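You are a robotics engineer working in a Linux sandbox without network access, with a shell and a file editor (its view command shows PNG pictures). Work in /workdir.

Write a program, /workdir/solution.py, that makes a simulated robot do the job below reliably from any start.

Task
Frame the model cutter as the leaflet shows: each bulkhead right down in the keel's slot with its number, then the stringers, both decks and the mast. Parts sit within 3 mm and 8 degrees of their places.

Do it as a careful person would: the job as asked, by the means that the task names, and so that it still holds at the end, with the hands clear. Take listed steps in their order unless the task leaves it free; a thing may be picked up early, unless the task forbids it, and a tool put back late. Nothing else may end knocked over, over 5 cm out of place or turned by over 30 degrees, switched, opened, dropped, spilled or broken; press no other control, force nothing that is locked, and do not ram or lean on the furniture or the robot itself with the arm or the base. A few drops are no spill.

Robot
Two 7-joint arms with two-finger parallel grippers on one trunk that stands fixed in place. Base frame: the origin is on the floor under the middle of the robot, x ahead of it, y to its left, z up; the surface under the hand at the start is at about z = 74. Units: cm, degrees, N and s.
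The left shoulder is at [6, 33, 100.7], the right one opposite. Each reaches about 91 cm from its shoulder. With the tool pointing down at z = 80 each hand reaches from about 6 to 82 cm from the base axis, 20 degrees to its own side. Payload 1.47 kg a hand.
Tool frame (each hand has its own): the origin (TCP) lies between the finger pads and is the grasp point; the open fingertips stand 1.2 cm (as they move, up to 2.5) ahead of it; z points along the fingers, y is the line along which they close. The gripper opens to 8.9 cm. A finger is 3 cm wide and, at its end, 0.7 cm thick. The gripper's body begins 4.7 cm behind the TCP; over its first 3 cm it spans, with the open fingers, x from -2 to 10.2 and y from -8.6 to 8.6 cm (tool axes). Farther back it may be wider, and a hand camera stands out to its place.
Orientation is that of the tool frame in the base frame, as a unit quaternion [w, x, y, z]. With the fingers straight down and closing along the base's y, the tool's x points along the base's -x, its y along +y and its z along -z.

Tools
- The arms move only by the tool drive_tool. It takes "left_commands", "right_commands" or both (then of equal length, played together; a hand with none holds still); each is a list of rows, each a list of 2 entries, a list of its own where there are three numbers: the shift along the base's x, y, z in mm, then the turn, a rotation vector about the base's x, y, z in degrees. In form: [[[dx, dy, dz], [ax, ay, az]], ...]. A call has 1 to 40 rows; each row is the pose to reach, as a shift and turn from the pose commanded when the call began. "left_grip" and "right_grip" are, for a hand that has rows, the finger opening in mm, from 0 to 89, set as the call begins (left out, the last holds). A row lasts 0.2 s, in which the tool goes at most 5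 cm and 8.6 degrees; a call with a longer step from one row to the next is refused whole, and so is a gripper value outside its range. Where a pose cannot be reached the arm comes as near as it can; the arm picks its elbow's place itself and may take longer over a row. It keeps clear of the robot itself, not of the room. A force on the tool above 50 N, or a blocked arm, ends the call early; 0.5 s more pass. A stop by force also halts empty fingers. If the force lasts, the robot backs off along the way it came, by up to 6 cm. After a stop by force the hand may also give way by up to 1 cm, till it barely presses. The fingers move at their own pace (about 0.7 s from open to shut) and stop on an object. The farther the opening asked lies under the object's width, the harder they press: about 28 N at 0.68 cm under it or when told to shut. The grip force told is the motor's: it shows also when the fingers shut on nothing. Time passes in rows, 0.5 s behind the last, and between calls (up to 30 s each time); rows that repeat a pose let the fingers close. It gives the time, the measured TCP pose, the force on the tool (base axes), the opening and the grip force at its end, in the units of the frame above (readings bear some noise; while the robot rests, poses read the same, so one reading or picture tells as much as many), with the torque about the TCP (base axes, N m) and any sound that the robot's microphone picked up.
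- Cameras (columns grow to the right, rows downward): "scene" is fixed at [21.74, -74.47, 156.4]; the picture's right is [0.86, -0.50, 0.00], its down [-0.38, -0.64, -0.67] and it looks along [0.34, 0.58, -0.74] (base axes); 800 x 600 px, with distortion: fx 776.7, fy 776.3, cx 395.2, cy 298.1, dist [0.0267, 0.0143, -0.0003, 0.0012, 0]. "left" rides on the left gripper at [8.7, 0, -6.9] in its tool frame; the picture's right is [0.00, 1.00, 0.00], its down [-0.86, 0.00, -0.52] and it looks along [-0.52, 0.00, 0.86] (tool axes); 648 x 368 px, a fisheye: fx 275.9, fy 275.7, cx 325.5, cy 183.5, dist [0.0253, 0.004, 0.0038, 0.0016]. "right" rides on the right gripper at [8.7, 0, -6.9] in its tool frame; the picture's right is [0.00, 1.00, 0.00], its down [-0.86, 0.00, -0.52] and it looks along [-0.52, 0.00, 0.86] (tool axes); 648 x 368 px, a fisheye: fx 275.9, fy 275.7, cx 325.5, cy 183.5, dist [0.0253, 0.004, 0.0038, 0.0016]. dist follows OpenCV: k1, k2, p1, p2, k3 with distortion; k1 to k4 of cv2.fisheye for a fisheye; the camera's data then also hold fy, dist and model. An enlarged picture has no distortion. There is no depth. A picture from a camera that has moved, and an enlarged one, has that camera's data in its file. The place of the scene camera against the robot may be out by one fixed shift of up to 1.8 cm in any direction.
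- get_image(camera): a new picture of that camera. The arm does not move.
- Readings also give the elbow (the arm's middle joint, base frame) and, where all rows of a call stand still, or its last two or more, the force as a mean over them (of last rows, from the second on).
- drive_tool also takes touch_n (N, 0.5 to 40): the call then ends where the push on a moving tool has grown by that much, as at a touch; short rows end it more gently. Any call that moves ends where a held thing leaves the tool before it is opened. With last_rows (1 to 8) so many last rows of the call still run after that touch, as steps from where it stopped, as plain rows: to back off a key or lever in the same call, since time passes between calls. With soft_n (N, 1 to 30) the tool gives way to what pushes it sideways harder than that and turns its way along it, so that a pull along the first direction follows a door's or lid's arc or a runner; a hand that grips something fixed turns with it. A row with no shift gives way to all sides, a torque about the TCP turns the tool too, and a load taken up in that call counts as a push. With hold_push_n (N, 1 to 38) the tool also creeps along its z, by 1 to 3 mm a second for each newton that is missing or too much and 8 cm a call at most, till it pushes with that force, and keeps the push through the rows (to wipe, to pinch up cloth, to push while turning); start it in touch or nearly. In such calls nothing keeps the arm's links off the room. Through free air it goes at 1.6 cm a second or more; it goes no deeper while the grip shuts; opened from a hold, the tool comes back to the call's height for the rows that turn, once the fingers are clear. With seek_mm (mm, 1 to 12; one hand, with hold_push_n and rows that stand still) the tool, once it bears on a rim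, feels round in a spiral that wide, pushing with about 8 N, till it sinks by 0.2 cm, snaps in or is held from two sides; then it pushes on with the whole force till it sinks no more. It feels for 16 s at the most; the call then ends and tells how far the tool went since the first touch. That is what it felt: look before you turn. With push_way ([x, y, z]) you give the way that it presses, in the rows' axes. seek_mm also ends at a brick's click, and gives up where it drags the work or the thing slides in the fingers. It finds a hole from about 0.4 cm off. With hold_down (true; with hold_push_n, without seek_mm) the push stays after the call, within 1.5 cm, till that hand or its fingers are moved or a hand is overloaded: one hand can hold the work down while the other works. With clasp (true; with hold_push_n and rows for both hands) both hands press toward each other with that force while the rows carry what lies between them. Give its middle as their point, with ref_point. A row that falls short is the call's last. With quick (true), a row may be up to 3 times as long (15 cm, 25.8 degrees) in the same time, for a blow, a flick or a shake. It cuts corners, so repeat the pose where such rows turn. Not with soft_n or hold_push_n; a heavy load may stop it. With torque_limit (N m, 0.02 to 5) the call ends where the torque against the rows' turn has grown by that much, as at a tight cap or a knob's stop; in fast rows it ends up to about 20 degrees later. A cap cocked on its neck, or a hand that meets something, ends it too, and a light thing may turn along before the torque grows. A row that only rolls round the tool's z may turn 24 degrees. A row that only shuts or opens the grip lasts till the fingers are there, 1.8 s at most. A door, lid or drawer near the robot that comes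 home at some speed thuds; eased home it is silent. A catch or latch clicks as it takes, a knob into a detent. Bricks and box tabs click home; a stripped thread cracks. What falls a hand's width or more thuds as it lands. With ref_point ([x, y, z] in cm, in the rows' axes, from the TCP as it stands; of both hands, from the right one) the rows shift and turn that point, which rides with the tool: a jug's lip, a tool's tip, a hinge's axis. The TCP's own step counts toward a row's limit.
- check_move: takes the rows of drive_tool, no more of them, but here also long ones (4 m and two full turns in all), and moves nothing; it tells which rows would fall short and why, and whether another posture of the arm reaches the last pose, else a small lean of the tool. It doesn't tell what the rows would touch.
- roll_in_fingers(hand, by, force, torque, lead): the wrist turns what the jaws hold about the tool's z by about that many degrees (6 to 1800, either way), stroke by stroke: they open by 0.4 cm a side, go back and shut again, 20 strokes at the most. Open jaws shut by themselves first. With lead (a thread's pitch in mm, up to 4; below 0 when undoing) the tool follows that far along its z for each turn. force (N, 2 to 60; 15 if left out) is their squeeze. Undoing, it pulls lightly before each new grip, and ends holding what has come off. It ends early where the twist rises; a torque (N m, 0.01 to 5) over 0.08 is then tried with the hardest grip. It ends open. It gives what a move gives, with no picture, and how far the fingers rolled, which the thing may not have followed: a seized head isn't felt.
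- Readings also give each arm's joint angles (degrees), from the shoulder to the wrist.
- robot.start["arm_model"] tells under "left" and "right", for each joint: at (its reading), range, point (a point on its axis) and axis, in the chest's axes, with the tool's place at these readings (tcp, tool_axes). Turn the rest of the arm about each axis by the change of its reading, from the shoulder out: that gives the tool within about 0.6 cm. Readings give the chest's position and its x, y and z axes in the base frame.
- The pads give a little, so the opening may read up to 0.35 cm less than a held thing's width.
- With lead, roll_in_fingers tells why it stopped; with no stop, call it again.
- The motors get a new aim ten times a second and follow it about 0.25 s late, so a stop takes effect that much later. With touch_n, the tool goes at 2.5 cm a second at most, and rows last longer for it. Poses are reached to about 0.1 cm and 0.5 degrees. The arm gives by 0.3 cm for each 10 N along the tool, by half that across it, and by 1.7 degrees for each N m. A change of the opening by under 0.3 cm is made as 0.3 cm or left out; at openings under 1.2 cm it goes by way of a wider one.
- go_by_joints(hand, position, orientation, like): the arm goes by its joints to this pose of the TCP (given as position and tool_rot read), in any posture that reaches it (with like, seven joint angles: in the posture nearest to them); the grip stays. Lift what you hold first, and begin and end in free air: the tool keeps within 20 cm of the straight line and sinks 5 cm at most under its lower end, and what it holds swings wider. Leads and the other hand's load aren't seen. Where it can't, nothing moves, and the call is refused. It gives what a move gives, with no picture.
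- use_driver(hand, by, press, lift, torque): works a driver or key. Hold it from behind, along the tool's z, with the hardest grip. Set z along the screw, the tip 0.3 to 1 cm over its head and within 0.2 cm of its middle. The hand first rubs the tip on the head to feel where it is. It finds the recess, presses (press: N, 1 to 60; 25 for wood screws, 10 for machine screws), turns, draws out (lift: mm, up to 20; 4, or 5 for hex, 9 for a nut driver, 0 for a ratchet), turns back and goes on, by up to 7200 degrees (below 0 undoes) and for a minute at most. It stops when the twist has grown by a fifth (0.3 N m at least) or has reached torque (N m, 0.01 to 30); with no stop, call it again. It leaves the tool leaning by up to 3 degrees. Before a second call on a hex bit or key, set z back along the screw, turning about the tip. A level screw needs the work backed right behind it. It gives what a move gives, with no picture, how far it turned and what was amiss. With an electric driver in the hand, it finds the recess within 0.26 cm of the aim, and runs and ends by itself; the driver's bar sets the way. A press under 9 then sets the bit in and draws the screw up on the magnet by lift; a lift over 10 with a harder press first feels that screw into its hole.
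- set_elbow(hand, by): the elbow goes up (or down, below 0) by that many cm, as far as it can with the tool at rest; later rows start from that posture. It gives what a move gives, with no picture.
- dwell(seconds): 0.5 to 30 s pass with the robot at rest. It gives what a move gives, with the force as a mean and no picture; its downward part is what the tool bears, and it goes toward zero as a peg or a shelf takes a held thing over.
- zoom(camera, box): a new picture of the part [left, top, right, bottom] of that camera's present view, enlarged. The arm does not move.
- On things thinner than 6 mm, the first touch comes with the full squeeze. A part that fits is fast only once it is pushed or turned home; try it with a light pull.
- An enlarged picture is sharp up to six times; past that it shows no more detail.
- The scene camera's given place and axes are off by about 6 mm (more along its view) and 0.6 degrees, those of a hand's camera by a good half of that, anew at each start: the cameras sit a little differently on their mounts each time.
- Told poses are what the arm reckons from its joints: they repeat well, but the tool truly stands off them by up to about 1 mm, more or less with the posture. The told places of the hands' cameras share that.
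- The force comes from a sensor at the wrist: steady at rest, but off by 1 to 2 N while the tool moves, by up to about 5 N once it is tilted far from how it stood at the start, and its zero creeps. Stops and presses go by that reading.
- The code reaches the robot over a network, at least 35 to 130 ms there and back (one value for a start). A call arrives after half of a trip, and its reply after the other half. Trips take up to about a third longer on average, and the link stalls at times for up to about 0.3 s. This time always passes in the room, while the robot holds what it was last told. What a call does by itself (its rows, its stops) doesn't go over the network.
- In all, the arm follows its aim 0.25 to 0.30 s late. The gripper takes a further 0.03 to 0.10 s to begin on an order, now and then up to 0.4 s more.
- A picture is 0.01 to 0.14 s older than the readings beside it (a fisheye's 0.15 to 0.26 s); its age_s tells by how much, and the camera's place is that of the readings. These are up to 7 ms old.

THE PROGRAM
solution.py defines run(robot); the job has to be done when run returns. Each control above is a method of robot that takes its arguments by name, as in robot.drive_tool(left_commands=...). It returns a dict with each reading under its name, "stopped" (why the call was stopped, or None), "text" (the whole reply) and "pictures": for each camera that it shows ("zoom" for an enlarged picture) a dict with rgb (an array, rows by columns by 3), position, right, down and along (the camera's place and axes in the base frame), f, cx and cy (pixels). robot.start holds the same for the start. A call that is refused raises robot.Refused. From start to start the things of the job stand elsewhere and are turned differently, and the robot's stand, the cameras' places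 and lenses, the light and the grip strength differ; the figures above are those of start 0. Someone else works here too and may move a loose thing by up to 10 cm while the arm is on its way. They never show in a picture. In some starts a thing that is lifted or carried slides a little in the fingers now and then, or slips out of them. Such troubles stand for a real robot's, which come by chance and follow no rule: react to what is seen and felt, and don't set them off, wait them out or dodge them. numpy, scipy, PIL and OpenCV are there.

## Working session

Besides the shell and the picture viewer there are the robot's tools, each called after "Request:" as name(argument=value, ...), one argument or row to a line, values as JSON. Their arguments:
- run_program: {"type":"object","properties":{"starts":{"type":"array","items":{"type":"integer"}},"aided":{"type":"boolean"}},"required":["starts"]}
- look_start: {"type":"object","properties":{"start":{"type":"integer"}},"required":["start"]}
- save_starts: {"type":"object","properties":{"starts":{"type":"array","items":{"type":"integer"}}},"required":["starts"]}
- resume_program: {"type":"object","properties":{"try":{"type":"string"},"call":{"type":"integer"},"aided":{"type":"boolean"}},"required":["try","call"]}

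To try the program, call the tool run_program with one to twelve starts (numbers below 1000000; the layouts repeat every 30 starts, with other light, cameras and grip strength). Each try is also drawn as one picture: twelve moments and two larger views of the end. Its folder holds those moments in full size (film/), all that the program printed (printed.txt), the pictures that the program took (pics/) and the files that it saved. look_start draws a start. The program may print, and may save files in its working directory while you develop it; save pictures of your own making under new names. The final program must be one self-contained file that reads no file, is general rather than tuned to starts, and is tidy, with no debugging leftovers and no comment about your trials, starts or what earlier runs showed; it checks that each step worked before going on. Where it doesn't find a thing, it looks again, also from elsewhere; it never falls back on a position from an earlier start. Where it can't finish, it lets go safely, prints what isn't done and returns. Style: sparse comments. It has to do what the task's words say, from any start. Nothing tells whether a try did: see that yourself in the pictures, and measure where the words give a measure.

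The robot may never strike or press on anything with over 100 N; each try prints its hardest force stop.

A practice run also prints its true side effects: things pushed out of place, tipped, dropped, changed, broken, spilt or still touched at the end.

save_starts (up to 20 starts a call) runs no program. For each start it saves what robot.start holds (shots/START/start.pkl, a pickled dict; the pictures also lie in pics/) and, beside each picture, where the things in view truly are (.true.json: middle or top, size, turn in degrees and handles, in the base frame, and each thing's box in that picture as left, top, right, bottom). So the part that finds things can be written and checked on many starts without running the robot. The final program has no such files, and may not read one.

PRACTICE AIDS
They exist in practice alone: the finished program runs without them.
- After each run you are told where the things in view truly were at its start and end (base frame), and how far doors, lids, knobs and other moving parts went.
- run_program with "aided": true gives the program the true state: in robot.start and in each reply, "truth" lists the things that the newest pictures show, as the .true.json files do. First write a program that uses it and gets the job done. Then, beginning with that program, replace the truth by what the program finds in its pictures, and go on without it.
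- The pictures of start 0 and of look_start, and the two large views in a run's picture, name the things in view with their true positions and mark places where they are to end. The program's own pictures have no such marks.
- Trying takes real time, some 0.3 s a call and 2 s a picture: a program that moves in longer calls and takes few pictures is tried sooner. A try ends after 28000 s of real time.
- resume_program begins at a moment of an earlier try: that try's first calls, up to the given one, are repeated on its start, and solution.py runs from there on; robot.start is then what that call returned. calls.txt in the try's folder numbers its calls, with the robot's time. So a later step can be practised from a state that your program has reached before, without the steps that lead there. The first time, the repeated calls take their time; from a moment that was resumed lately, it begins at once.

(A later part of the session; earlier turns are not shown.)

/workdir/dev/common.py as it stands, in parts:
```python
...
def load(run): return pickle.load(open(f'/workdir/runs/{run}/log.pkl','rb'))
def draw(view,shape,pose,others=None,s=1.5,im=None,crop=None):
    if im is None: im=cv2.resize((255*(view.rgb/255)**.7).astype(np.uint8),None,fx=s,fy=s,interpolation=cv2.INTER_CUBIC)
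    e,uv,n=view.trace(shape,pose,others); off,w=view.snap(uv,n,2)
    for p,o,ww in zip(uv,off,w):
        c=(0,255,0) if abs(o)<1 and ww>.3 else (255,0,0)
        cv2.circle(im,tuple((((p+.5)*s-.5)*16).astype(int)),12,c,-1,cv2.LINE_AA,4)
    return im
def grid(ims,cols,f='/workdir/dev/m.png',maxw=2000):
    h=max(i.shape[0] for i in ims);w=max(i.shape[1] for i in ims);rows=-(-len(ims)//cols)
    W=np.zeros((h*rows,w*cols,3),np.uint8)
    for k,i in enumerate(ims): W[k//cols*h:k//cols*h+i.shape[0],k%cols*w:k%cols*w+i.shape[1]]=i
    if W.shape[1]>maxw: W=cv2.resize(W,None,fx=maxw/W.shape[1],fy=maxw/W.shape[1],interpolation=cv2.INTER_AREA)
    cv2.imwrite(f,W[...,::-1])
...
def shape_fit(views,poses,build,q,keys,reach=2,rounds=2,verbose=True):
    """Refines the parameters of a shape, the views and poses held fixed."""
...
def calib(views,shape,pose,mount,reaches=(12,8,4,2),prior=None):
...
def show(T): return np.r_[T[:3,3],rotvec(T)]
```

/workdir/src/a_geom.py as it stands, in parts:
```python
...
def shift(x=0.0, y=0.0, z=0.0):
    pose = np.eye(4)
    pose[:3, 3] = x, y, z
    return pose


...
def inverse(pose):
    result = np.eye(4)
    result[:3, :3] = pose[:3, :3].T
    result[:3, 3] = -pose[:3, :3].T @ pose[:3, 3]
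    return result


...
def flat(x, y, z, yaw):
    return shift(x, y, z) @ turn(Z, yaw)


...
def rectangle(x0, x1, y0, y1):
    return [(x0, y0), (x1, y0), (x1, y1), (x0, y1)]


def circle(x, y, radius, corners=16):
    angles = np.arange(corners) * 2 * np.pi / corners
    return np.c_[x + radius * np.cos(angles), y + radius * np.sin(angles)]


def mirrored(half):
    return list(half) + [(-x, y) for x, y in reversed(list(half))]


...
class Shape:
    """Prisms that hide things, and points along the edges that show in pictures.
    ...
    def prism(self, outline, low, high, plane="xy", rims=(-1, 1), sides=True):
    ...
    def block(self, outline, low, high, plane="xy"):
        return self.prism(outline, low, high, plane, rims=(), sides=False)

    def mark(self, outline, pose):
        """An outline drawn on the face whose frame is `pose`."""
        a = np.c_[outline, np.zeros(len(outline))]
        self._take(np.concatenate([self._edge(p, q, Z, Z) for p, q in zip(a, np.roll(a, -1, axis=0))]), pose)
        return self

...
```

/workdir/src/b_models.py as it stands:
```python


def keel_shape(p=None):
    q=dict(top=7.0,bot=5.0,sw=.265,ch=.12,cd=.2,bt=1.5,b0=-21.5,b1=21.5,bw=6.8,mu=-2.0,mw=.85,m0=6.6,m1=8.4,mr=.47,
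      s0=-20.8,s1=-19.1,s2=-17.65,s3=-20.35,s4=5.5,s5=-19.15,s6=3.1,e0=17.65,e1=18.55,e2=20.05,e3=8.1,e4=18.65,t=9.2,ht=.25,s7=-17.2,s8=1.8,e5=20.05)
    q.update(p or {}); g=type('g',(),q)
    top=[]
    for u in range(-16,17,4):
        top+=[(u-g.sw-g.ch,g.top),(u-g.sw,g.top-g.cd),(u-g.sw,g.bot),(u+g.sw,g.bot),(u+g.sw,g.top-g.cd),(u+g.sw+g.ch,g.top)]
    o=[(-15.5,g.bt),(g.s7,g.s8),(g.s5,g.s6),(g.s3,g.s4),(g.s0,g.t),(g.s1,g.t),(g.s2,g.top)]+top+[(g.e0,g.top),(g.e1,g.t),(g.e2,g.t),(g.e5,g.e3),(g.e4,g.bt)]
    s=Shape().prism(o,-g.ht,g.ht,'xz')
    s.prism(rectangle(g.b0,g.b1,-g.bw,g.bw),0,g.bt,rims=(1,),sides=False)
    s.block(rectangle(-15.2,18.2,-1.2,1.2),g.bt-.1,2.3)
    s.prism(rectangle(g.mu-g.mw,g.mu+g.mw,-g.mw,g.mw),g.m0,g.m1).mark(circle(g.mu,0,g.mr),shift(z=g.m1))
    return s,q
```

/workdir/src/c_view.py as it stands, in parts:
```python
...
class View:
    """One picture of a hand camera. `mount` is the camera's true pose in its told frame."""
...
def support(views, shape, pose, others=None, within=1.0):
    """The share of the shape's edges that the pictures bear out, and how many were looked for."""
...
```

View /workdir/dev/m.png

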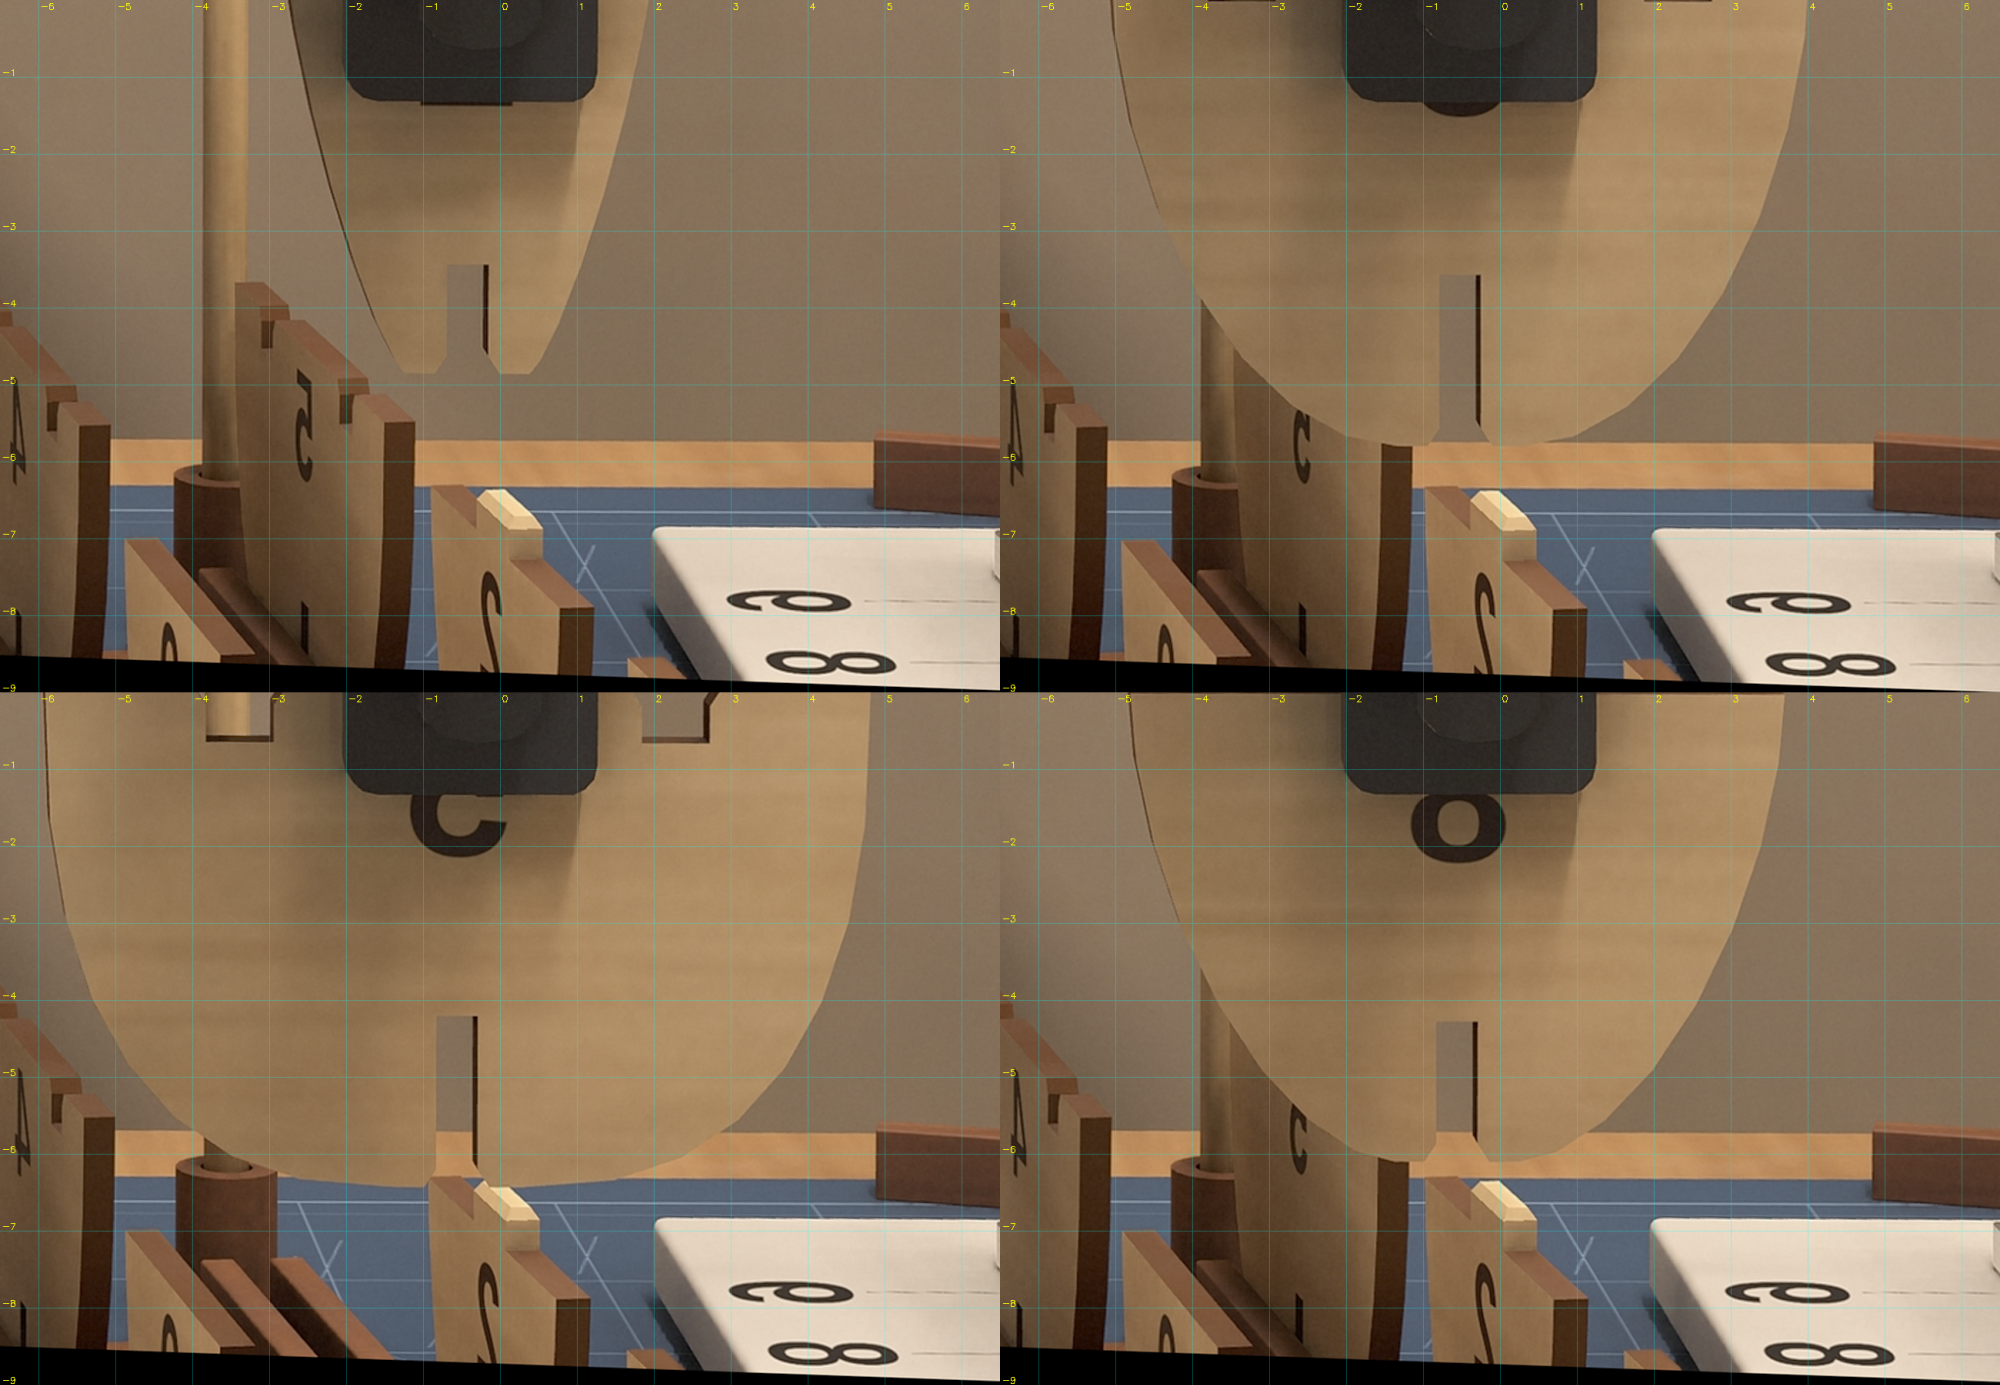

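```bash
cd /workdir; cat > dev/t.py <<'E'
exec(open('/workdir/dev/common.py').read())
L=load('006_start24')
W={1:4.8,2:7.2,3:9.0,4:10.,5:10.6,6:10.3,7:9.6,8:8.4,9:6.6}
H={1:5.6,2:6.2,3:6.4,4:6.4,5:6.4,6:6.4,7:6.3,8:6.1,9:5.5}
def tool(e,h='right'):
    w,x,y,z=e['read'][h+'_tool_rot']; T=np.eye(4); T[:3,:3]=Rotation.from_quat([x,y,z,w]).as_matrix(); T[:3,3]=e['read'][h+'_position']; return T
def build(q):
    g=type('g',(),q); t=np.linspace(0,1,9)*np.pi/2
    side=[(g.x0+(g.w-g.x0)*np.cos(a)**g.a if k<8 else g.x0,-g.h*np.sin(a)**g.b) for k,a in enumerate(t)]
    side=[(g.x0+(g.w-g.x0)*max(1e-9,1-(d)**g.a)**g.b,-g.h*d) for d in np.sin(t)]
    top=[(g.n0-g.nc,0),(g.n0,-g.ncd),(g.n0,-g.nd),(g.n1,-g.nd),(g.n1,-g.ncd),(g.n1+g.nc,0)] if g.notch else []
    half=top+side+[(g.sw+g.sc,-g.h),(g.sw,-g.h+g.scd),(g.sw,-g.sd)]
    return Shape(.1).prism(mirrored(half),-.25,.25,'xz')
ims=[];Q={}
z0={1:.75,2:.35,3:.6,4:.6,5:.0,6:.05,7:.55,8:0,9:.35}
for e in L:
    if e['tag'].startswith('shape'):
        n=int(e['tag'][-1]); v=View(e['pic'],np.eye(4)); T=tool(e)
        v.screen=Shape().block(rectangle(T[0,3]-2.15,T[0,3]+1.35,T[2,3]-1.4,T[2,3]+5),-T[1,3]-1,-T[1,3]+1,'xz')
        q=dict(x0=.8,w=W[n]/2,h=H[n],a={1:1.3,2:1.6,9:1.6}.get(n,2.1),b={1:.8,2:.7,9:.7}.get(n,.5),notch=3<=n<=7,n0=2.42,n1=3.28,nc=.15,ncd=.2,nd=.7,sw=.275,sc=.15,scd=.22,sd=4.25)
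        P=shift(T[0,3]-.5,T[1,3]-.9,T[2,3]+z0[n])
        keys=['x0','a','b']
        for reach in (14,10,6):
            P=fit([v],build(q),P,(.3,0,.3,0,1,0),reaches=(reach,reach/2))
            q=shape_fit([v],[P],build,q,keys,reach,2,False)
        keys=['x0','a','b','w','h','sw','sc','scd','sd']+(['n0','n1','nc','ncd','nd'] if q['notch'] else [])
        for reach in (5,3,2):
            P=fit([v],build(q),P,(.3,0,.3,0,1,0),reaches=(reach,))
            q=shape_fit([v],[P],build,q,keys,reach,1,reach==2)
        print(n,show(P)-np.r_[T[:3,3],0,0,0],support([v],build(q),P))
        ims.append(draw(v,build(q),P,s=1)); Q[n]=q
grid(ims,3); pickle.dump(Q,open('dev/bq.pkl','wb'))
E
python3 dev/t.py
```

```text
{'x0': 0.896, 'a': 1.287, 'b': 0.792, 'w': 2.467, 'h': 5.642, 'sw': 0.275, 'sc': 0.059, 'scd': 0.146, 'sd': 4.305}
1 [-0.27  -0.9    0.687  0.     0.409  0.   ] (np.float64(0.9441624365482234), 197)
{'x0': 0.81, 'a': 1.532, 'b': 0.635, 'w': 3.675, 'h': 6.251, 'sw': 0.272, 'sc': 0.159, 'scd': 0.224, 'sd': 4.306}
2 [-0.333 -0.9    0.302  0.     0.025  0.   ] (np.float64(0.942652329749104), 279)
{'x0': 1.251, 'a': 2.018, 'b': 0.622, 'w': 4.6, 'h': 6.475, 'sw': 0.274, 'sc': 0.055, 'scd': 0.166, 'sd': 4.305, 'n0': 2.419, 'n1': 3.312, 'nc': 0.151, 'ncd': 0.226, 'nd': 0.716}
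3 [-0.4   -0.9    0.552  0.     0.032  0.   ] (np.float64(0.941952506596306), 379)
{'x0': 1.563, 'a': 2.594, 'b': 0.579, 'w': 5.078, 'h': 6.494, 'sw': 0.274, 'sc': 0.055, 'scd': 0.191, 'sd': 4.305, 'n0': 2.416, 'n1': 3.309, 'nc': 0.151, 'ncd': 0.225, 'nd': 0.716}
4 [-0.298 -0.9    0.599  0.     0.608  0.   ] (np.float64(0.8536585365853658), 410)
{'x0': 1.947, 'a': 2.914, 'b': 0.611, 'w': 5.386, 'h': 6.484, 'sw': 0.274, 'sc': 0.032, 'scd': 0.237, 'sd': 4.308, 'n0': 2.419, 'n1': 3.31, 'nc': 0.154, 'ncd': 0.228, 'nd': 0.717}
5 [-0.426 -0.9   -0.088  0.     0.189  0.   ] (np.float64(0.8032786885245902), 427)
{'x0': 1.699, 'a': 2.597, 'b': 0.601, 'w': 5.231, 'h': 6.492, 'sw': 0.273, 'sc': 0.094, 'scd': 0.168, 'sd': 4.311, 'n0': 2.417, 'n1': 3.308, 'nc': 0.154, 'ncd': 0.23, 'nd': 0.717}
6 [-0.374 -0.9   -0.082  0.     0.13   0.   ] (np.float64(0.833729216152019), 421)
{'x0': 1.266, 'a': 2.146, 'b': 0.617, 'w': 4.878, 'h': 6.389, 'sw': 0.273, 'sc': 0.053, 'scd': 0.186, 'sd': 4.306, 'n0': 2.418, 'n1': 3.31, 'nc': 0.151, 'ncd': 0.231, 'nd': 0.715}
7 [-0.364 -0.9    0.54   0.     0.338  0.   ] (np.float64(0.8969072164948454), 388)
{'x0': 0.832, 'a': 1.708, 'b': 0.592, 'w': 4.299, 'h': 6.145, 'sw': 0.274, 'sc': 0.149, 'scd': 0.233, 'sd': 4.307}
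8 [-0.431 -0.9   -0.164  0.     0.12   0.   ] (np.float64(0.9616613418530351), 313)
{'x0': 0.943, 'a': 1.623, 'b': 0.732, 'w': 3.354, 'h': 5.58, 'sw': 0.274, 'sc': 0.113, 'scd': 0.165, 'sd': 4.304}
9 [-0.434 -0.9    0.232  0.     0.051  0.   ] (np.float64(0.8765957446808511), 235)
```

View /workdir/dev/m.png

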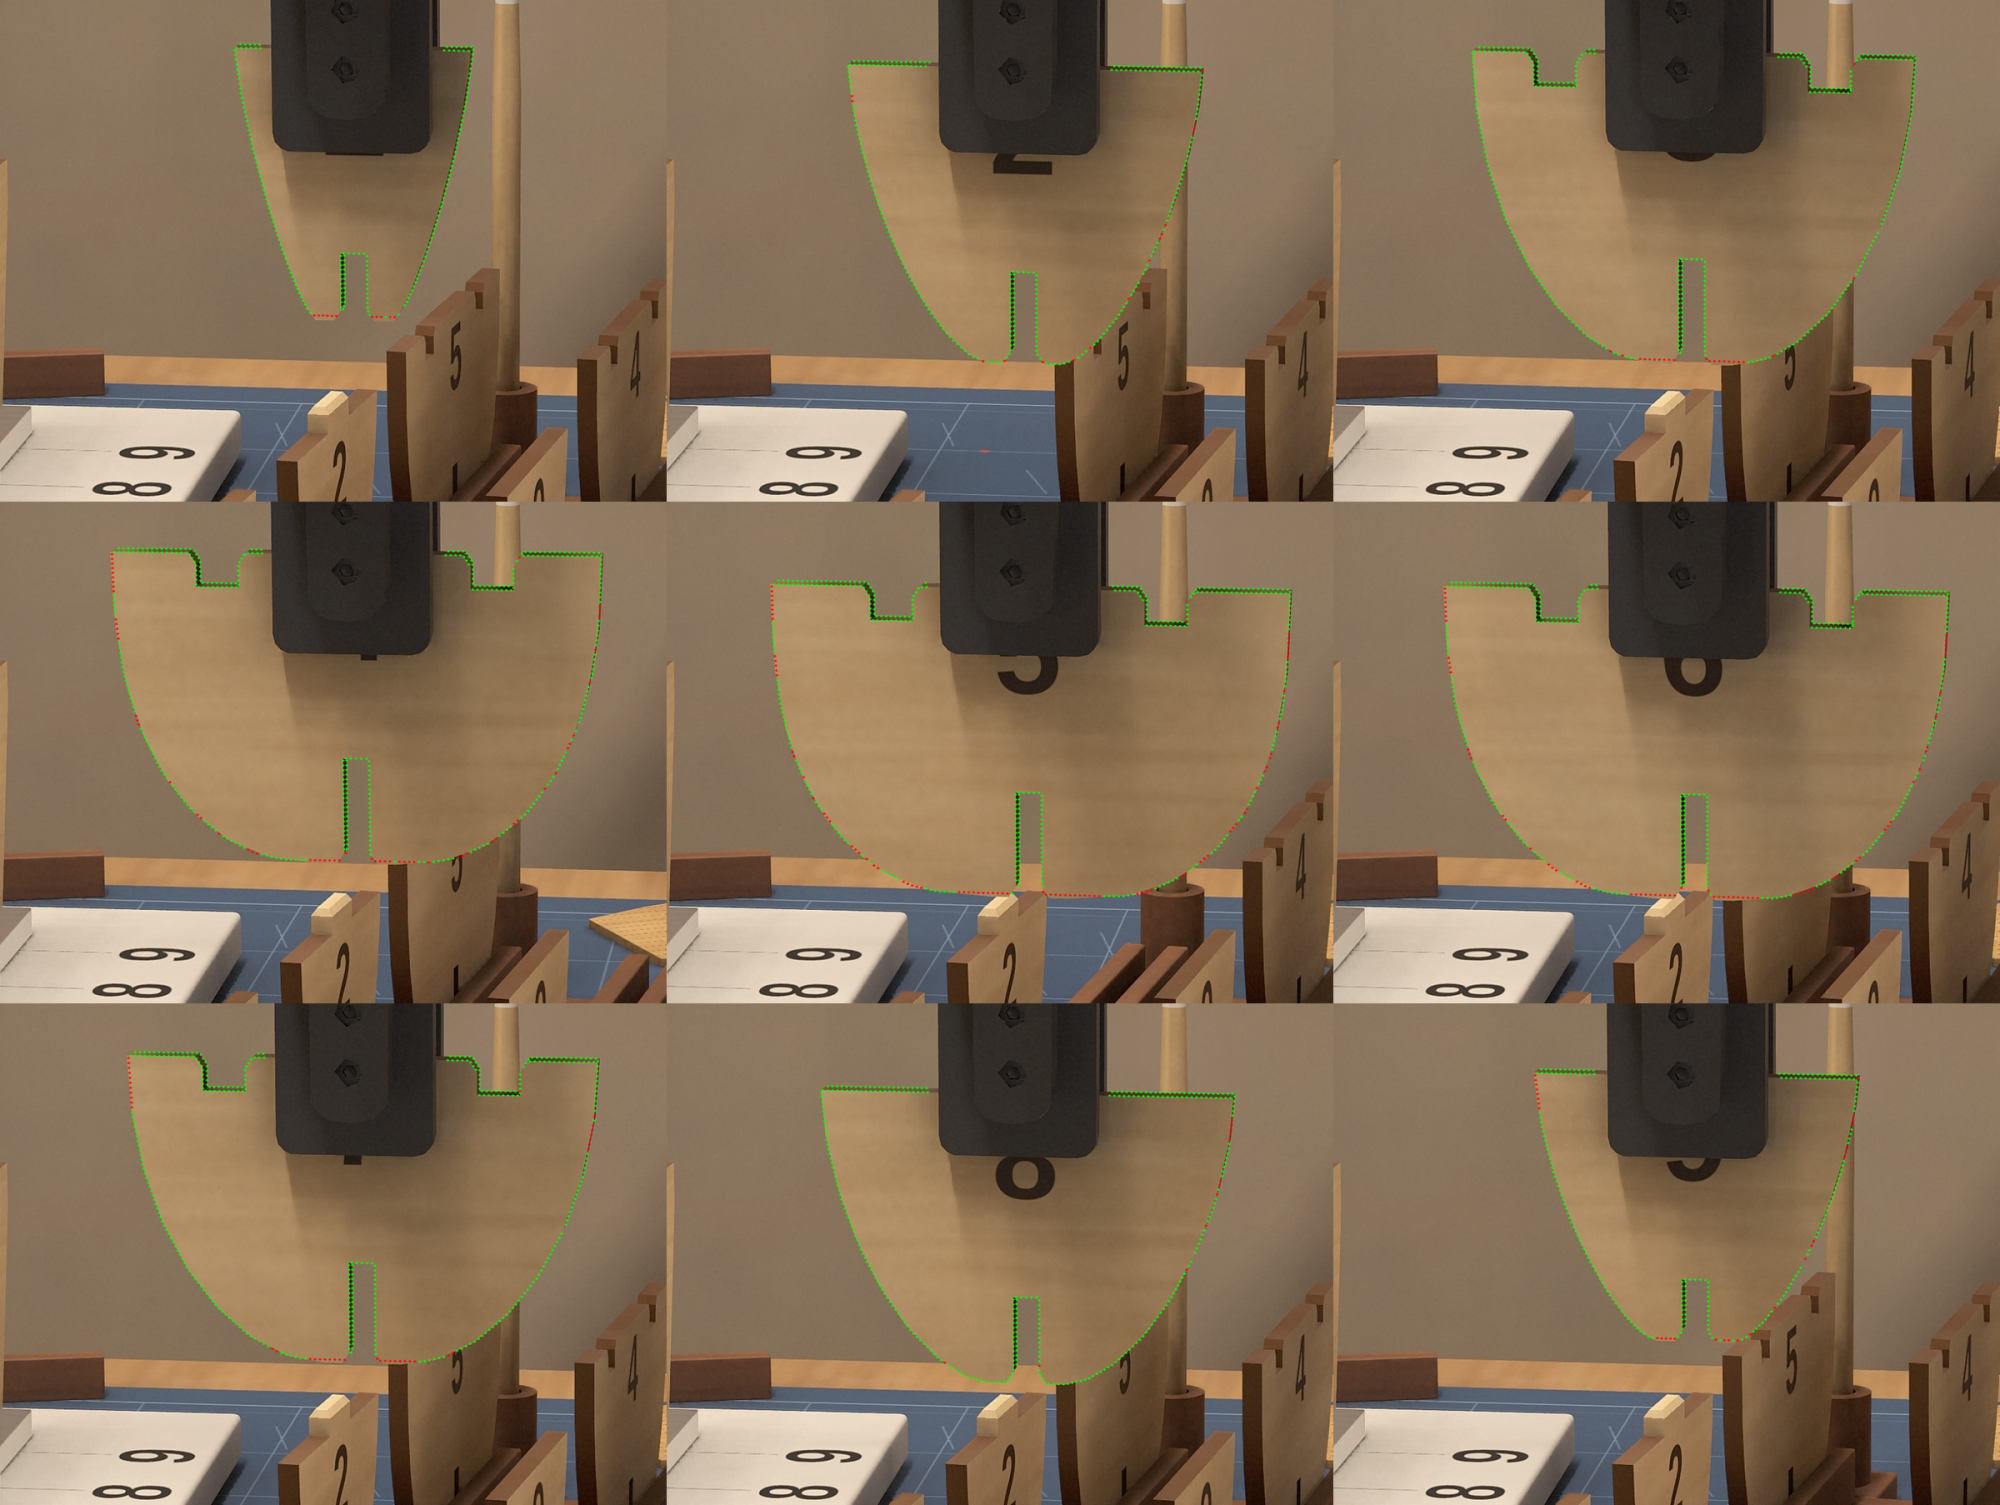

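```bash
cd /workdir; python3 - <<'E'
s=open('dev/t.py').read()
s=s.replace("    side=[(g.x0+(g.w-g.x0)*max(1e-9,1-(d)**g.a)**g.b,-g.h*d) for d in np.sin(t)]\n","")
s=s.replace("t=np.linspace(0,1,9)*np.pi/2","t=np.linspace(0,1,N+1)*np.pi/2").replace("if k<8","if k<N")
s=s.replace("L=load(","N=int(sys.argv[1]);L=load(")
s=s.replace("a={1:1.3,2:1.6,9:1.6}.get(n,2.1),b={1:.8,2:.7,9:.7}.get(n,.5)","a={1:1.6,2:1.3,9:1.4}.get(n,1.),b={1:1.6,2:1.3,9:1.4}.get(n,1.)")
s=s.replace("P=shift(T[0,3]-.5,T[1,3]-.9,T[2,3]+z0[n])","P=shift(T[0,3]-.62,T[1,3]+1.1,T[2,3]+z0[n]+.3)").replace("n0=2.42,n1=3.28","n0=2.365,n1=3.235").replace("sw=.275","sw=.268").replace("sd=4.25","sd=4.2").replace("-T[1,3]-1,-T[1,3]+1","-T[1,3]-2,-T[1,3]+1").replace("-2.15,T[0,3]+1.35","-2.3,T[0,3]+1.2")
s=s.replace("keys=['x0','a','b','w','h','sw','sc','scd','sd']+(['n0','n1','nc','ncd','nd'] if q['notch'] else [])","keys=['x0','a','b','w','h','sd']")
s=s.replace("print(n,show(P)-np.r_[T[:3,3],0,0,0],support([v],build(q),P))","print('     ',n,round(support([v],build(q),P,within=.7)[0],2))")
open('dev/t.py','w').write(s)
E
for n in 7 8 9; do python3 dev/t.py $n | paste - -; echo; done
```

```text
{'x0': 0.806, 'a': 1.522, 'b': 1.551, 'w': 2.399, 'h': 5.602, 'sd': 4.201}	      1 0.98
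{'x0': 0.761, 'a': 1.246, 'b': 1.319, 'w': 3.603, 'h': 6.112, 'sd': 4.2}	      2 0.84
{'x0': 0.827, 'a': 1.065, 'b': 1.041, 'w': 4.501, 'h': 6.401, 'sd': 4.202}	      3 0.85
{'x0': 0.831, 'a': 0.872, 'b': 0.873, 'w': 5.001, 'h': 6.4, 'sd': 4.201}	      4 0.84
{'x0': 0.895, 'a': 0.811, 'b': 0.808, 'w': 5.303, 'h': 6.402, 'sd': 4.203}	      5 0.86
{'x0': 0.905, 'a': 0.888, 'b': 0.877, 'w': 5.151, 'h': 6.407, 'sd': 4.206}	      6 0.84
{'x0': 0.834, 'a': 1.038, 'b': 1.018, 'w': 4.799, 'h': 6.299, 'sd': 4.203}	      7 0.84
{'x0': 0.726, 'a': 1.127, 'b': 1.177, 'w': 4.181, 'h': 6.033, 'sd': 4.221}	      8 0.68
{'x0': 0.811, 'a': 1.347, 'b': 1.319, 'w': 3.3, 'h': 5.499, 'sd': 4.198}	      9 0.94

{'x0': 0.804, 'a': 1.527, 'b': 1.547, 'w': 2.398, 'h': 5.602, 'sd': 4.201}	      1 0.99
{'x0': 0.797, 'a': 1.291, 'b': 1.281, 'w': 3.596, 'h': 6.101, 'sd': 4.201}	      2 0.97
{'x0': 0.819, 'a': 1.064, 'b': 1.046, 'w': 4.498, 'h': 6.4, 'sd': 4.202}	      3 0.99
{'x0': 0.817, 'a': 0.877, 'b': 0.865, 'w': 4.996, 'h': 6.397, 'sd': 4.2}	      4 0.96
{'x0': 0.817, 'a': 0.806, 'b': 0.8, 'w': 5.298, 'h': 6.401, 'sd': 4.203}	      5 0.98
{'x0': 0.842, 'a': 0.881, 'b': 0.869, 'w': 5.146, 'h': 6.406, 'sd': 4.206}	      6 0.95
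{'x0': 0.82, 'a': 1.038, 'b': 1.018, 'w': 4.795, 'h': 6.297, 'sd': 4.203}	      7 0.97
{'x0': 0.81, 'a': 1.192, 'b': 1.149, 'w': 4.204, 'h': 6.078, 'sd': 4.28}	      8 0.82
{'x0': 0.802, 'a': 1.344, 'b': 1.319, 'w': 3.298, 'h': 5.498, 'sd': 4.198}	      9 0.98

{'x0': 0.804, 'a': 1.527, 'b': 1.549, 'w': 2.398, 'h': 5.602, 'sd': 4.201}	      1 0.99
{'x0': 0.761, 'a': 1.236, 'b': 1.329, 'w': 3.599, 'h': 6.099, 'sd': 4.2}	      2 0.88
{'x0': 0.833, 'a': 1.078, 'b': 1.037, 'w': 4.494, 'h': 6.396, 'sd': 4.202}	      3 0.91
{'x0': 0.787, 'a': 0.857, 'b': 0.88, 'w': 4.994, 'h': 6.393, 'sd': 4.201}	      4 0.87
{'x0': 0.802, 'a': 0.797, 'b': 0.804, 'w': 5.294, 'h': 6.397, 'sd': 4.203}	      5 0.89
{'x0': 0.827, 'a': 0.865, 'b': 0.884, 'w': 5.142, 'h': 6.402, 'sd': 4.206}	      6 0.87
{'x0': 0.825, 'a': 1.044, 'b': 1.014, 'w': 4.791, 'h': 6.295, 'sd': 4.203}	      7 0.88
{'x0': 0.792, 'a': 1.171, 'b': 1.164, 'w': 4.202, 'h': 6.075, 'sd': 4.28}	      8 0.73
{'x0': 0.802, 'a': 1.351, 'b': 1.31, 'w': 3.295, 'h': 5.498, 'sd': 4.198}	      9 0.96
```

```bash
cd /workdir; mv src/b_models.py dev/old_keel.py; cat > dev/t.py <<'E'
exec(open('/workdir/dev/common.py').read())
exec(open('/workdir/dev/old_keel.py').read())
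mount,T,q,P=pickle.load(open('dev/cal17.pkl','rb'))
print({k:round(float(v),2) for k,v in q.items()}); print(show(mount),show(T))
L=load('007_start17')
BULK={1:(4.8,5.6,1.3),2:(7.2,6.1,1.55),3:(9.0,6.4,1.9),4:(10.0,6.4,2.3),5:(10.6,6.4,2.5),6:(10.3,6.4,2.3),7:(9.6,6.3,1.95),8:(8.4,6.0,1.7),9:(6.6,5.5,1.5)}
def bulk(n,g):
    w,h,p=BULK[n]; a=np.linspace(0,np.pi/2,9)
    side=list(zip(.8+(w/2-.8)*np.cos(a)**(2/p),-h*np.sin(a)**(2/p)))
    top=[(2.215,0),(2.365,-.225),(2.365,-.7),(3.235,-.7),(3.235,-.225),(3.385,0)] if 3<=n<=7 else []
    s=Shape().prism(mirrored(top+side+[(.418,-h),(.268,.225-h),(.268,-4.2)]),-.25,.25,'xz')
    if n in(2,8): s.prism(rectangle(-g.tw,g.tw,-g.tt,g.tt),0,g.th,rims=(-1,)).mark(rectangle(-g.tw+g.tc,g.tw-g.tc,-g.tt+g.tc,g.tt-g.tc),shift(z=.6))
    return s
ORDER=[6,1,8,3,9,4,7,2,5]
def build(q):
    g=type('g',(),q)
    s=Shape(.3).prism(rectangle(-g.bu,g.bu,-g.bv,g.bv),0,g.bh,rims=(1,),sides=False)
    for v in (-g.dv,0,g.dv):
        for sg in(-1,1): s.prism(rectangle(-g.ru,g.ru,v+sg*g.r0,v+sg*g.r1),g.bh,g.rh,rims=(1,),sides=False)
    s.prism(rectangle(g.bu,g.p1,g.dv-g.pw,g.dv+g.pw),0,g.bh,rims=(1,),sides=False)
    s.prism(circle(g.mu,g.dv,g.sr),g.bh,g.sh,rims=(1,))
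    s.prism(circle(g.mu,g.dv,.4,32),.8,13,rims=())
    for k,n in enumerate(ORDER): s.add(bulk(n,g),shift((k%3-1)*g.du,(k//3-1)*g.dv,g.z+BULK[n][1]))
    return s
q=dict(bu=17.45,bv=6,bh=.8,dv=4.8,du=11.8,ru=17.1,r0=.29,r1=.89,rh=2.6,p1=20.4,pw=1.5,mu=19.,sr=1.,sh=3.4,z=.8,tw=.9,tt=.25,th=.4,tc=.12)
V=[View(e['pic'],mount) for e in L if e['tag']=='rack']
R=flat(39.8,-10.1,74,-90); s=build(q)
R=fit(V,s,R,(1,1,0,0,0,1),reaches=(8,4,2)); print(show(R))
for it in range(2):
    Rs=[fit([v],build(q),R,(.1,.1,.1,.2,.2,.2),reaches=(4,2)) for v in V]
    q=shape_fit(V,Rs,build,q,list(q),3-it,2)
for r,v in zip(Rs,V): print(show(inverse(R)@r),support([v],build(q),r))
grid([draw(V[i],build(q),Rs[i]) for i in (0,4,6,7)],2)
E
time python3 dev/t.py
```

```text
{'top': 7.01, 'bot': 5.0, 'sw': 0.27, 'ch': 0.15, 'cd': 0.23, 'bt': 1.49, 'b0': -21.5, 'b1': 21.51, 'bw': 6.79, 'mu': -2.0, 'mw': 0.79, 'm0': 7.04, 'm1': 8.59, 'mr': 0.45, 's0': -20.73, 's1': -19.01, 's2': -17.62, 's3': -20.21, 's4': 5.6, 's5': -19.01, 's6': 3.19, 'e0': 17.61, 'e1': 18.6, 'e2': 20.02, 'e3': 8.01, 'e4': 18.51, 't': 9.2, 'ht': 0.24, 's7': -17.28, 's8': 2.03, 'e5': 20.02}
[ 0.181 -0.025 -0.398  0.497 -0.065  0.154] [ 61.825 -11.583  73.969   0.034   0.023 -86.383]
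[ 39.751 -10.112  74.     -0.     -0.    -90.152]
{'bu': 17.469, 'bv': 6.034, 'bh': 0.74, 'dv': 4.799, 'du': 11.797, 'ru': 17.127, 'r0': 0.28, 'r1': 0.885, 'rh': 2.458, 'p1': 20.389, 'pw': 1.383, 'mu': 18.989, 'sr': 0.9, 'sh': 3.39, 'z': 0.802, 'tw': 0.904, 'tt': 0.248, 'th': 0.4, 'tc': 0.098}
{'bu': 17.475, 'bv': 6.03, 'bh': 0.731, 'dv': 4.798, 'du': 11.795, 'ru': 17.169, 'r0': 0.242, 'r1': 0.88, 'rh': 2.392, 'p1': 20.398, 'pw': 1.385, 'mu': 18.982, 'sr': 0.9, 'sh': 3.388, 'z': 0.805, 'tw': 0.904, 'tt': 0.257, 'th': 0.4, 'tc': 0.109}
[ 0.038 -0.061 -0.069 -0.368 -0.193  0.074] (np.float64(0.7416225749559083), 1134)
[-0.05  -0.036 -0.031 -0.231 -0.032  0.115] (np.float64(0.6826434277414669), 1377)
[-0.015 -0.019  0.029 -0.239 -0.078  0.083] (np.float64(0.7293700088731144), 1127)
[-0.028  0.022 -0.026 -0.155  0.05   0.141] (np.float64(0.7394789579158316), 998)
[ 0.036 -0.011  0.012 -0.174 -0.047  0.013] (np.float64(0.7371048252911814), 1202)
[-0.023 -0.016  0.025 -0.12  -0.057  0.055] (np.float64(0.7613390928725702), 926)
[ 0.031 -0.032 -0.012  0.17  -0.107  0.106] (np.float64(0.6469594594594594), 1184)
[0.022 0.009 0.026 0.121 0.08  0.047] (np.float64(0.6508172362555721), 1346)
[-0.008  0.008 -0.01   0.116  0.157  0.067] (np.float64(0.7346368715083799), 1074)
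real	0m5.042s
user	0m5.764s
sys	0m0.208s
```

View /workdir/dev/m.png

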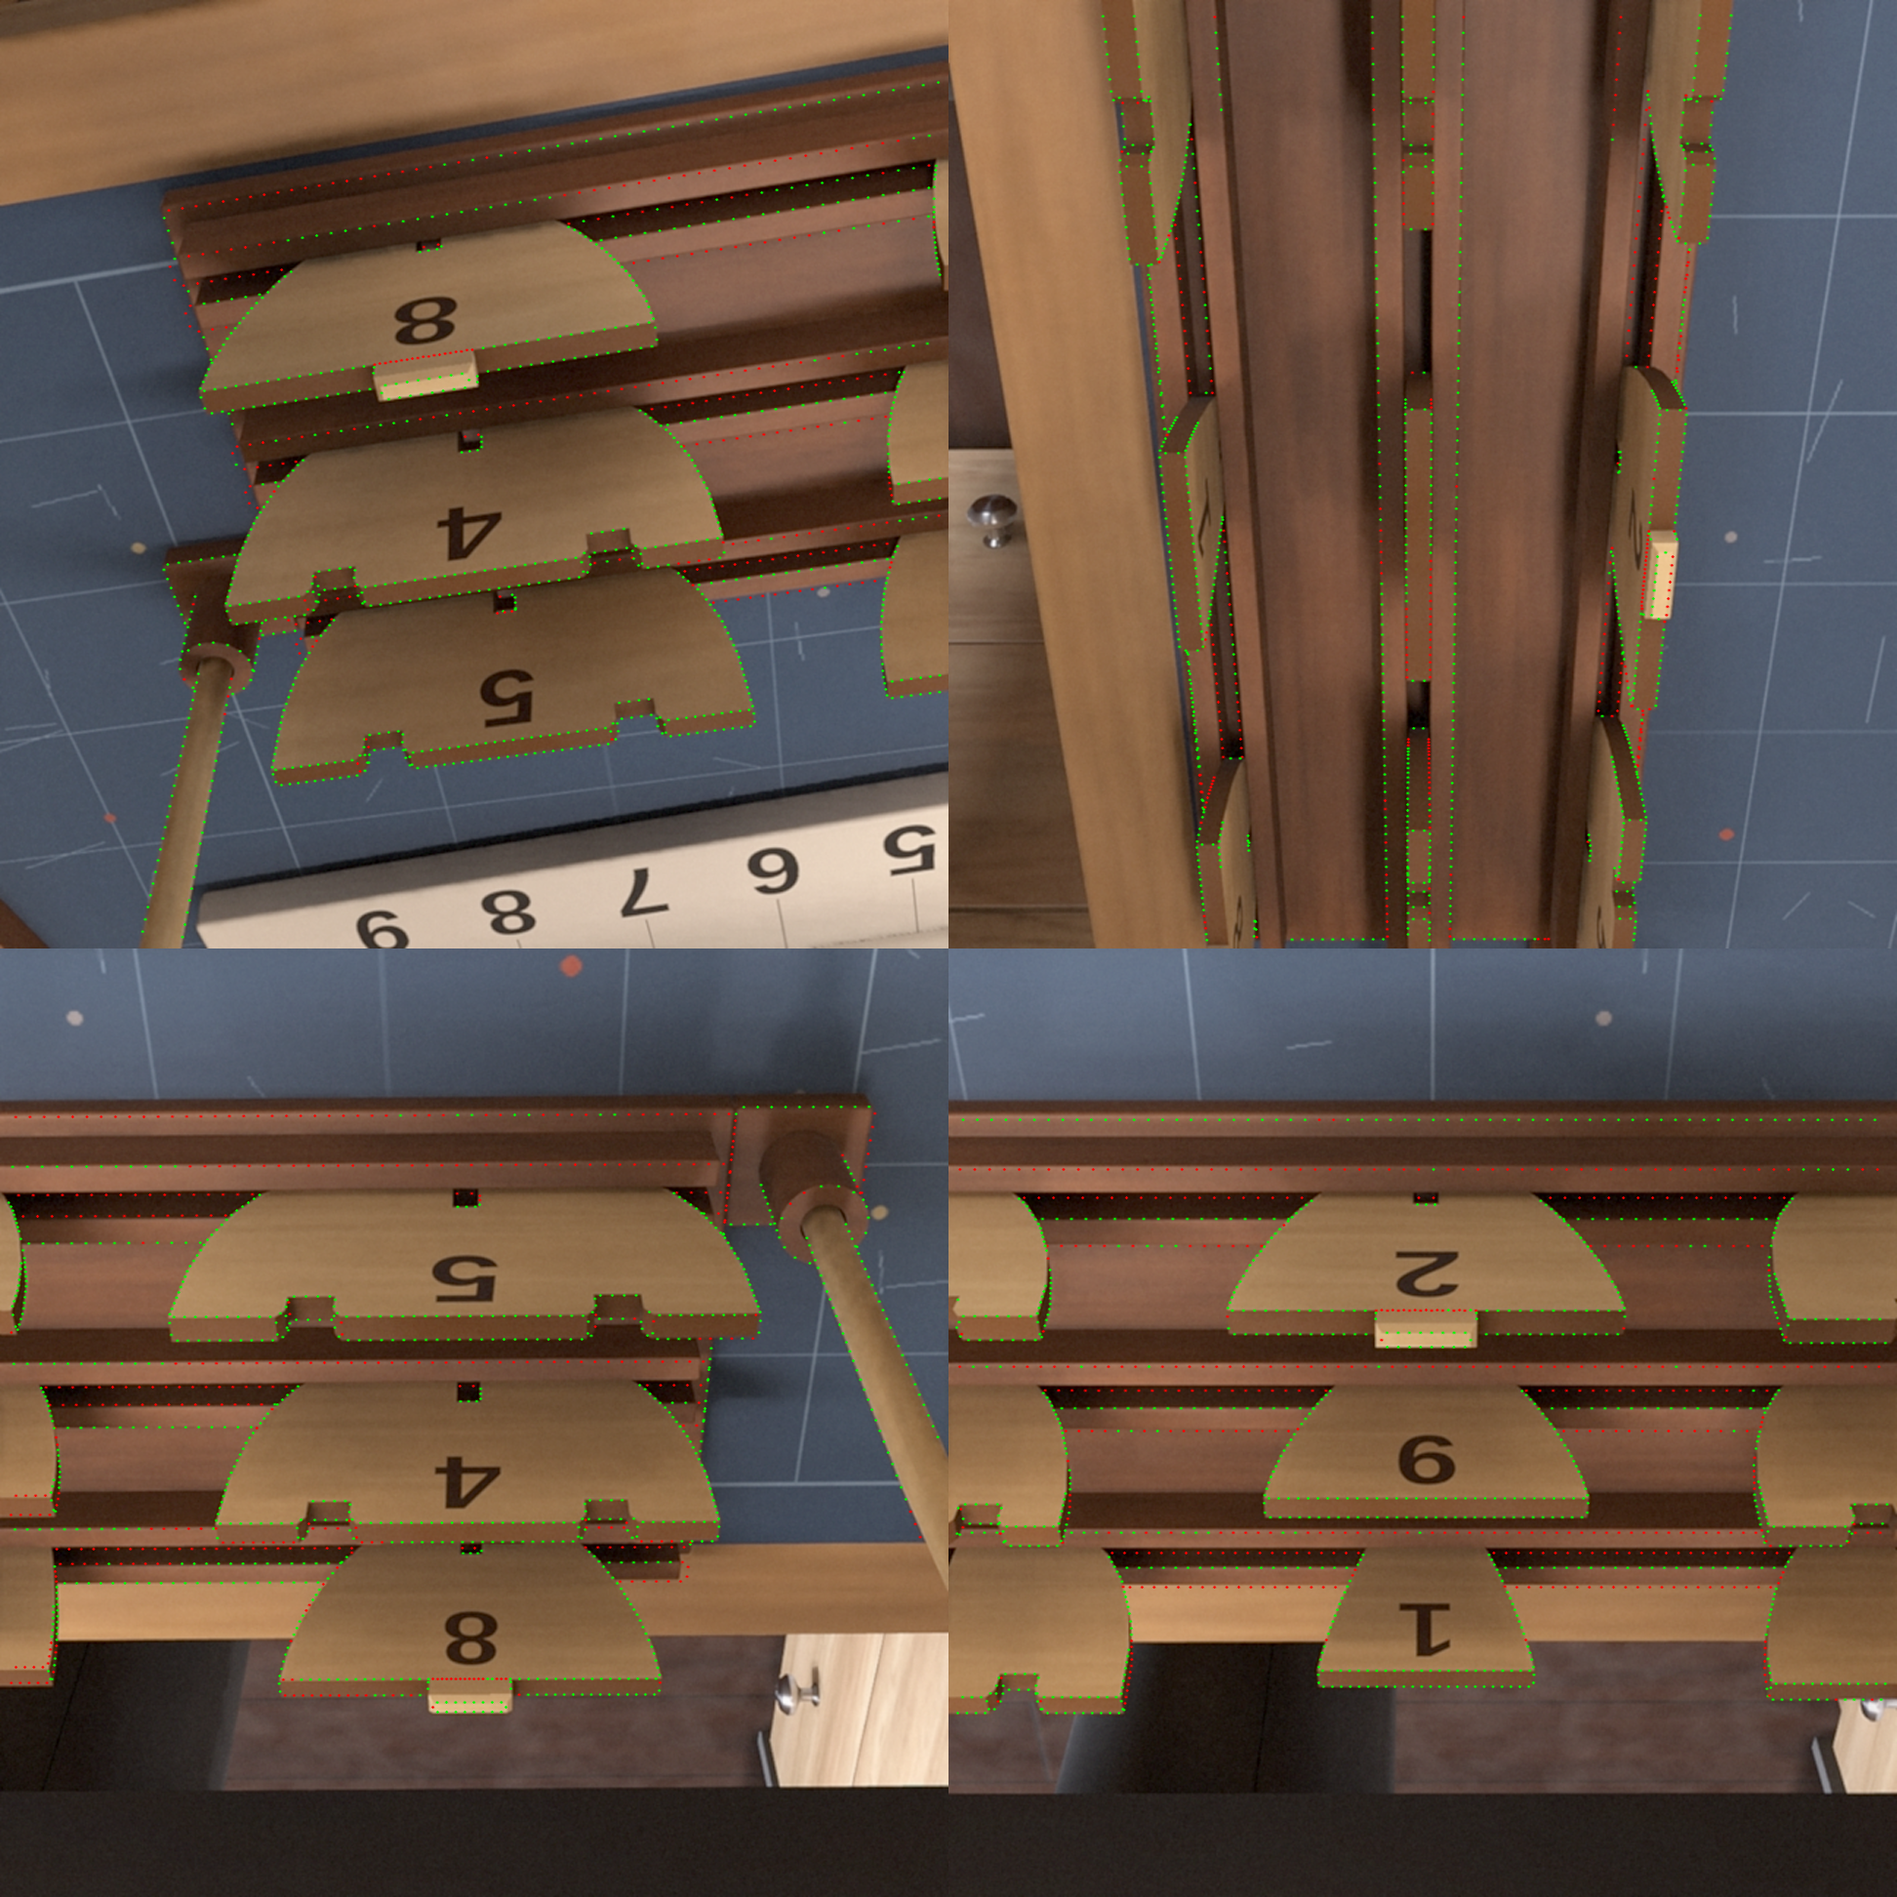

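```bash
cd /workdir; sed -i 's/ru=17.1,r0=.29,r1=.89,rh=2.6/ru=17.0,r0=.36,r1=.87,rh=2.62/; s/bu=17.45/bu=17.5/; s/range(2):$/range(3):/; s/list(q),3-it,2/list(q),2,2/; s/^for r,v in zip(Rs,V).*//' dev/t.py; python3 dev/t.py | tail -1
cat > dev/t.py <<'E'
exec(open('/workdir/dev/common.py').read())
mount,T,q,P=pickle.load(open('dev/cal17.pkl','rb'))
L=load('007_start17')
def deck(q):
    g=type('g',(),q)
    o=[(g.x0,g.y0),(g.x1,g.y1),(g.x2,g.y2)]
    s=Shape(.15).prism(o+[(x,-y) for x,y in o[::-1]],0,g.t,rims=(1,),sides=False)
    s.prism(rectangle(g.h0,g.h1,-g.hw,g.hw),g.t,g.hh)
    for i in(-1,0,1):
        for j in(-1,1): s.mark(rectangle(g.wx+i*g.wp-g.wa,g.wx+i*g.wp+g.wa,j*g.wy-g.wb,j*g.wy+g.wb),shift(z=g.wh))
    return s
ims=[]
base=dict(t=.2,hw=1.4,hh=1.8,wh=1.8,wp=.93,wa=.25,wy=.6,wb=.4)
for tag,q,P,m in (('aft',dict(base,x0=-3.5,y0=4.4,x1=1.3,y1=3.4,x2=3.5,y2=2.6,h0=-3.4,h1=.3,wx=-1.55),flat(38.2,-39.4,74,0),mount.copy()),('fore',dict(base,x0=-3.7,y0=.8,x1=-1.1,y1=2.45,x2=3.7,y2=3.8,h0=-.1,h1=3.6,wx=1.75),flat(40.3,17,74,-6),np.eye(4))):
    V=[View(e['pic'],m) for e in L if e['tag']==tag]
    P=calib(V,deck(q),P,m,(25,14,8,4))
    for reach in (8,5,3,2):
        Ps=[fit([v],deck(q),P,(.2,.2,.02,.2,.2,.5),reaches=(8,4,reach)) for v in V]
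        q=shape_fit(V,Ps,deck,q,list(q),reach,2,reach==2)
    print(show(P),show(m),[round(support([v],deck(q),p)[0],2) for v,p in zip(V,Ps)])
    ims+=[draw(V[i],deck(q),Ps[i],s=1) for i in range(3)]
ims+=[(255*(e['pic']['rgb']/255)**.7).astype(np.uint8) for e in L if e['tag'] in('mast','str')]
grid(ims,3)
E
python3 dev/t.py
```

```text
{'bu': 17.479, 'bv': 6.04, 'bh': 0.739, 'dv': 4.798, 'du': 11.795, 'ru': 16.925, 'r0': 0.352, 'r1': 0.895, 'rh': 2.545, 'p1': 20.386, 'pw': 1.384, 'mu': 18.984, 'sr': 0.901, 'sh': 3.394, 'z': 0.802, 'tw': 0.904, 'tt': 0.257, 'th': 0.4, 'tc': 0.108}
{'t': 0.225, 'hw': 1.385, 'hh': 1.757, 'wh': 1.784, 'wp': 0.92, 'wa': 0.249, 'wy': 0.595, 'wb': 0.4, 'x0': -3.488, 'y0': 4.38, 'x1': 1.297, 'y1': 3.377, 'x2': 3.476, 'y2': 2.585, 'h0': -3.379, 'h1': 0.295, 'wx': -1.542}
[ 38.088 -39.32   74.     -0.001  -0.      0.916] [ 0.001  0.273 -0.293  0.971  0.221 -0.613] [np.float64(0.96), np.float64(0.96), np.float64(0.8), np.float64(0.96)]
{'t': 0.241, 'hw': 1.404, 'hh': 1.761, 'wh': 1.78, 'wp': 0.926, 'wa': 0.25, 'wy': 0.601, 'wb': 0.399, 'x0': -3.685, 'y0': 0.794, 'x1': -1.086, 'y1': 2.496, 'x2': 3.704, 'y2': 3.798, 'h0': -0.086, 'h1': 3.596, 'wx': 1.756}
[40.308 17.039 74.    -0.     0.001 -5.414] [ 0.385 -0.085 -0.205  0.323  0.113 -0.322] [np.float64(1.0), np.float64(0.99), np.float64(0.95), np.float64(0.99)]
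```

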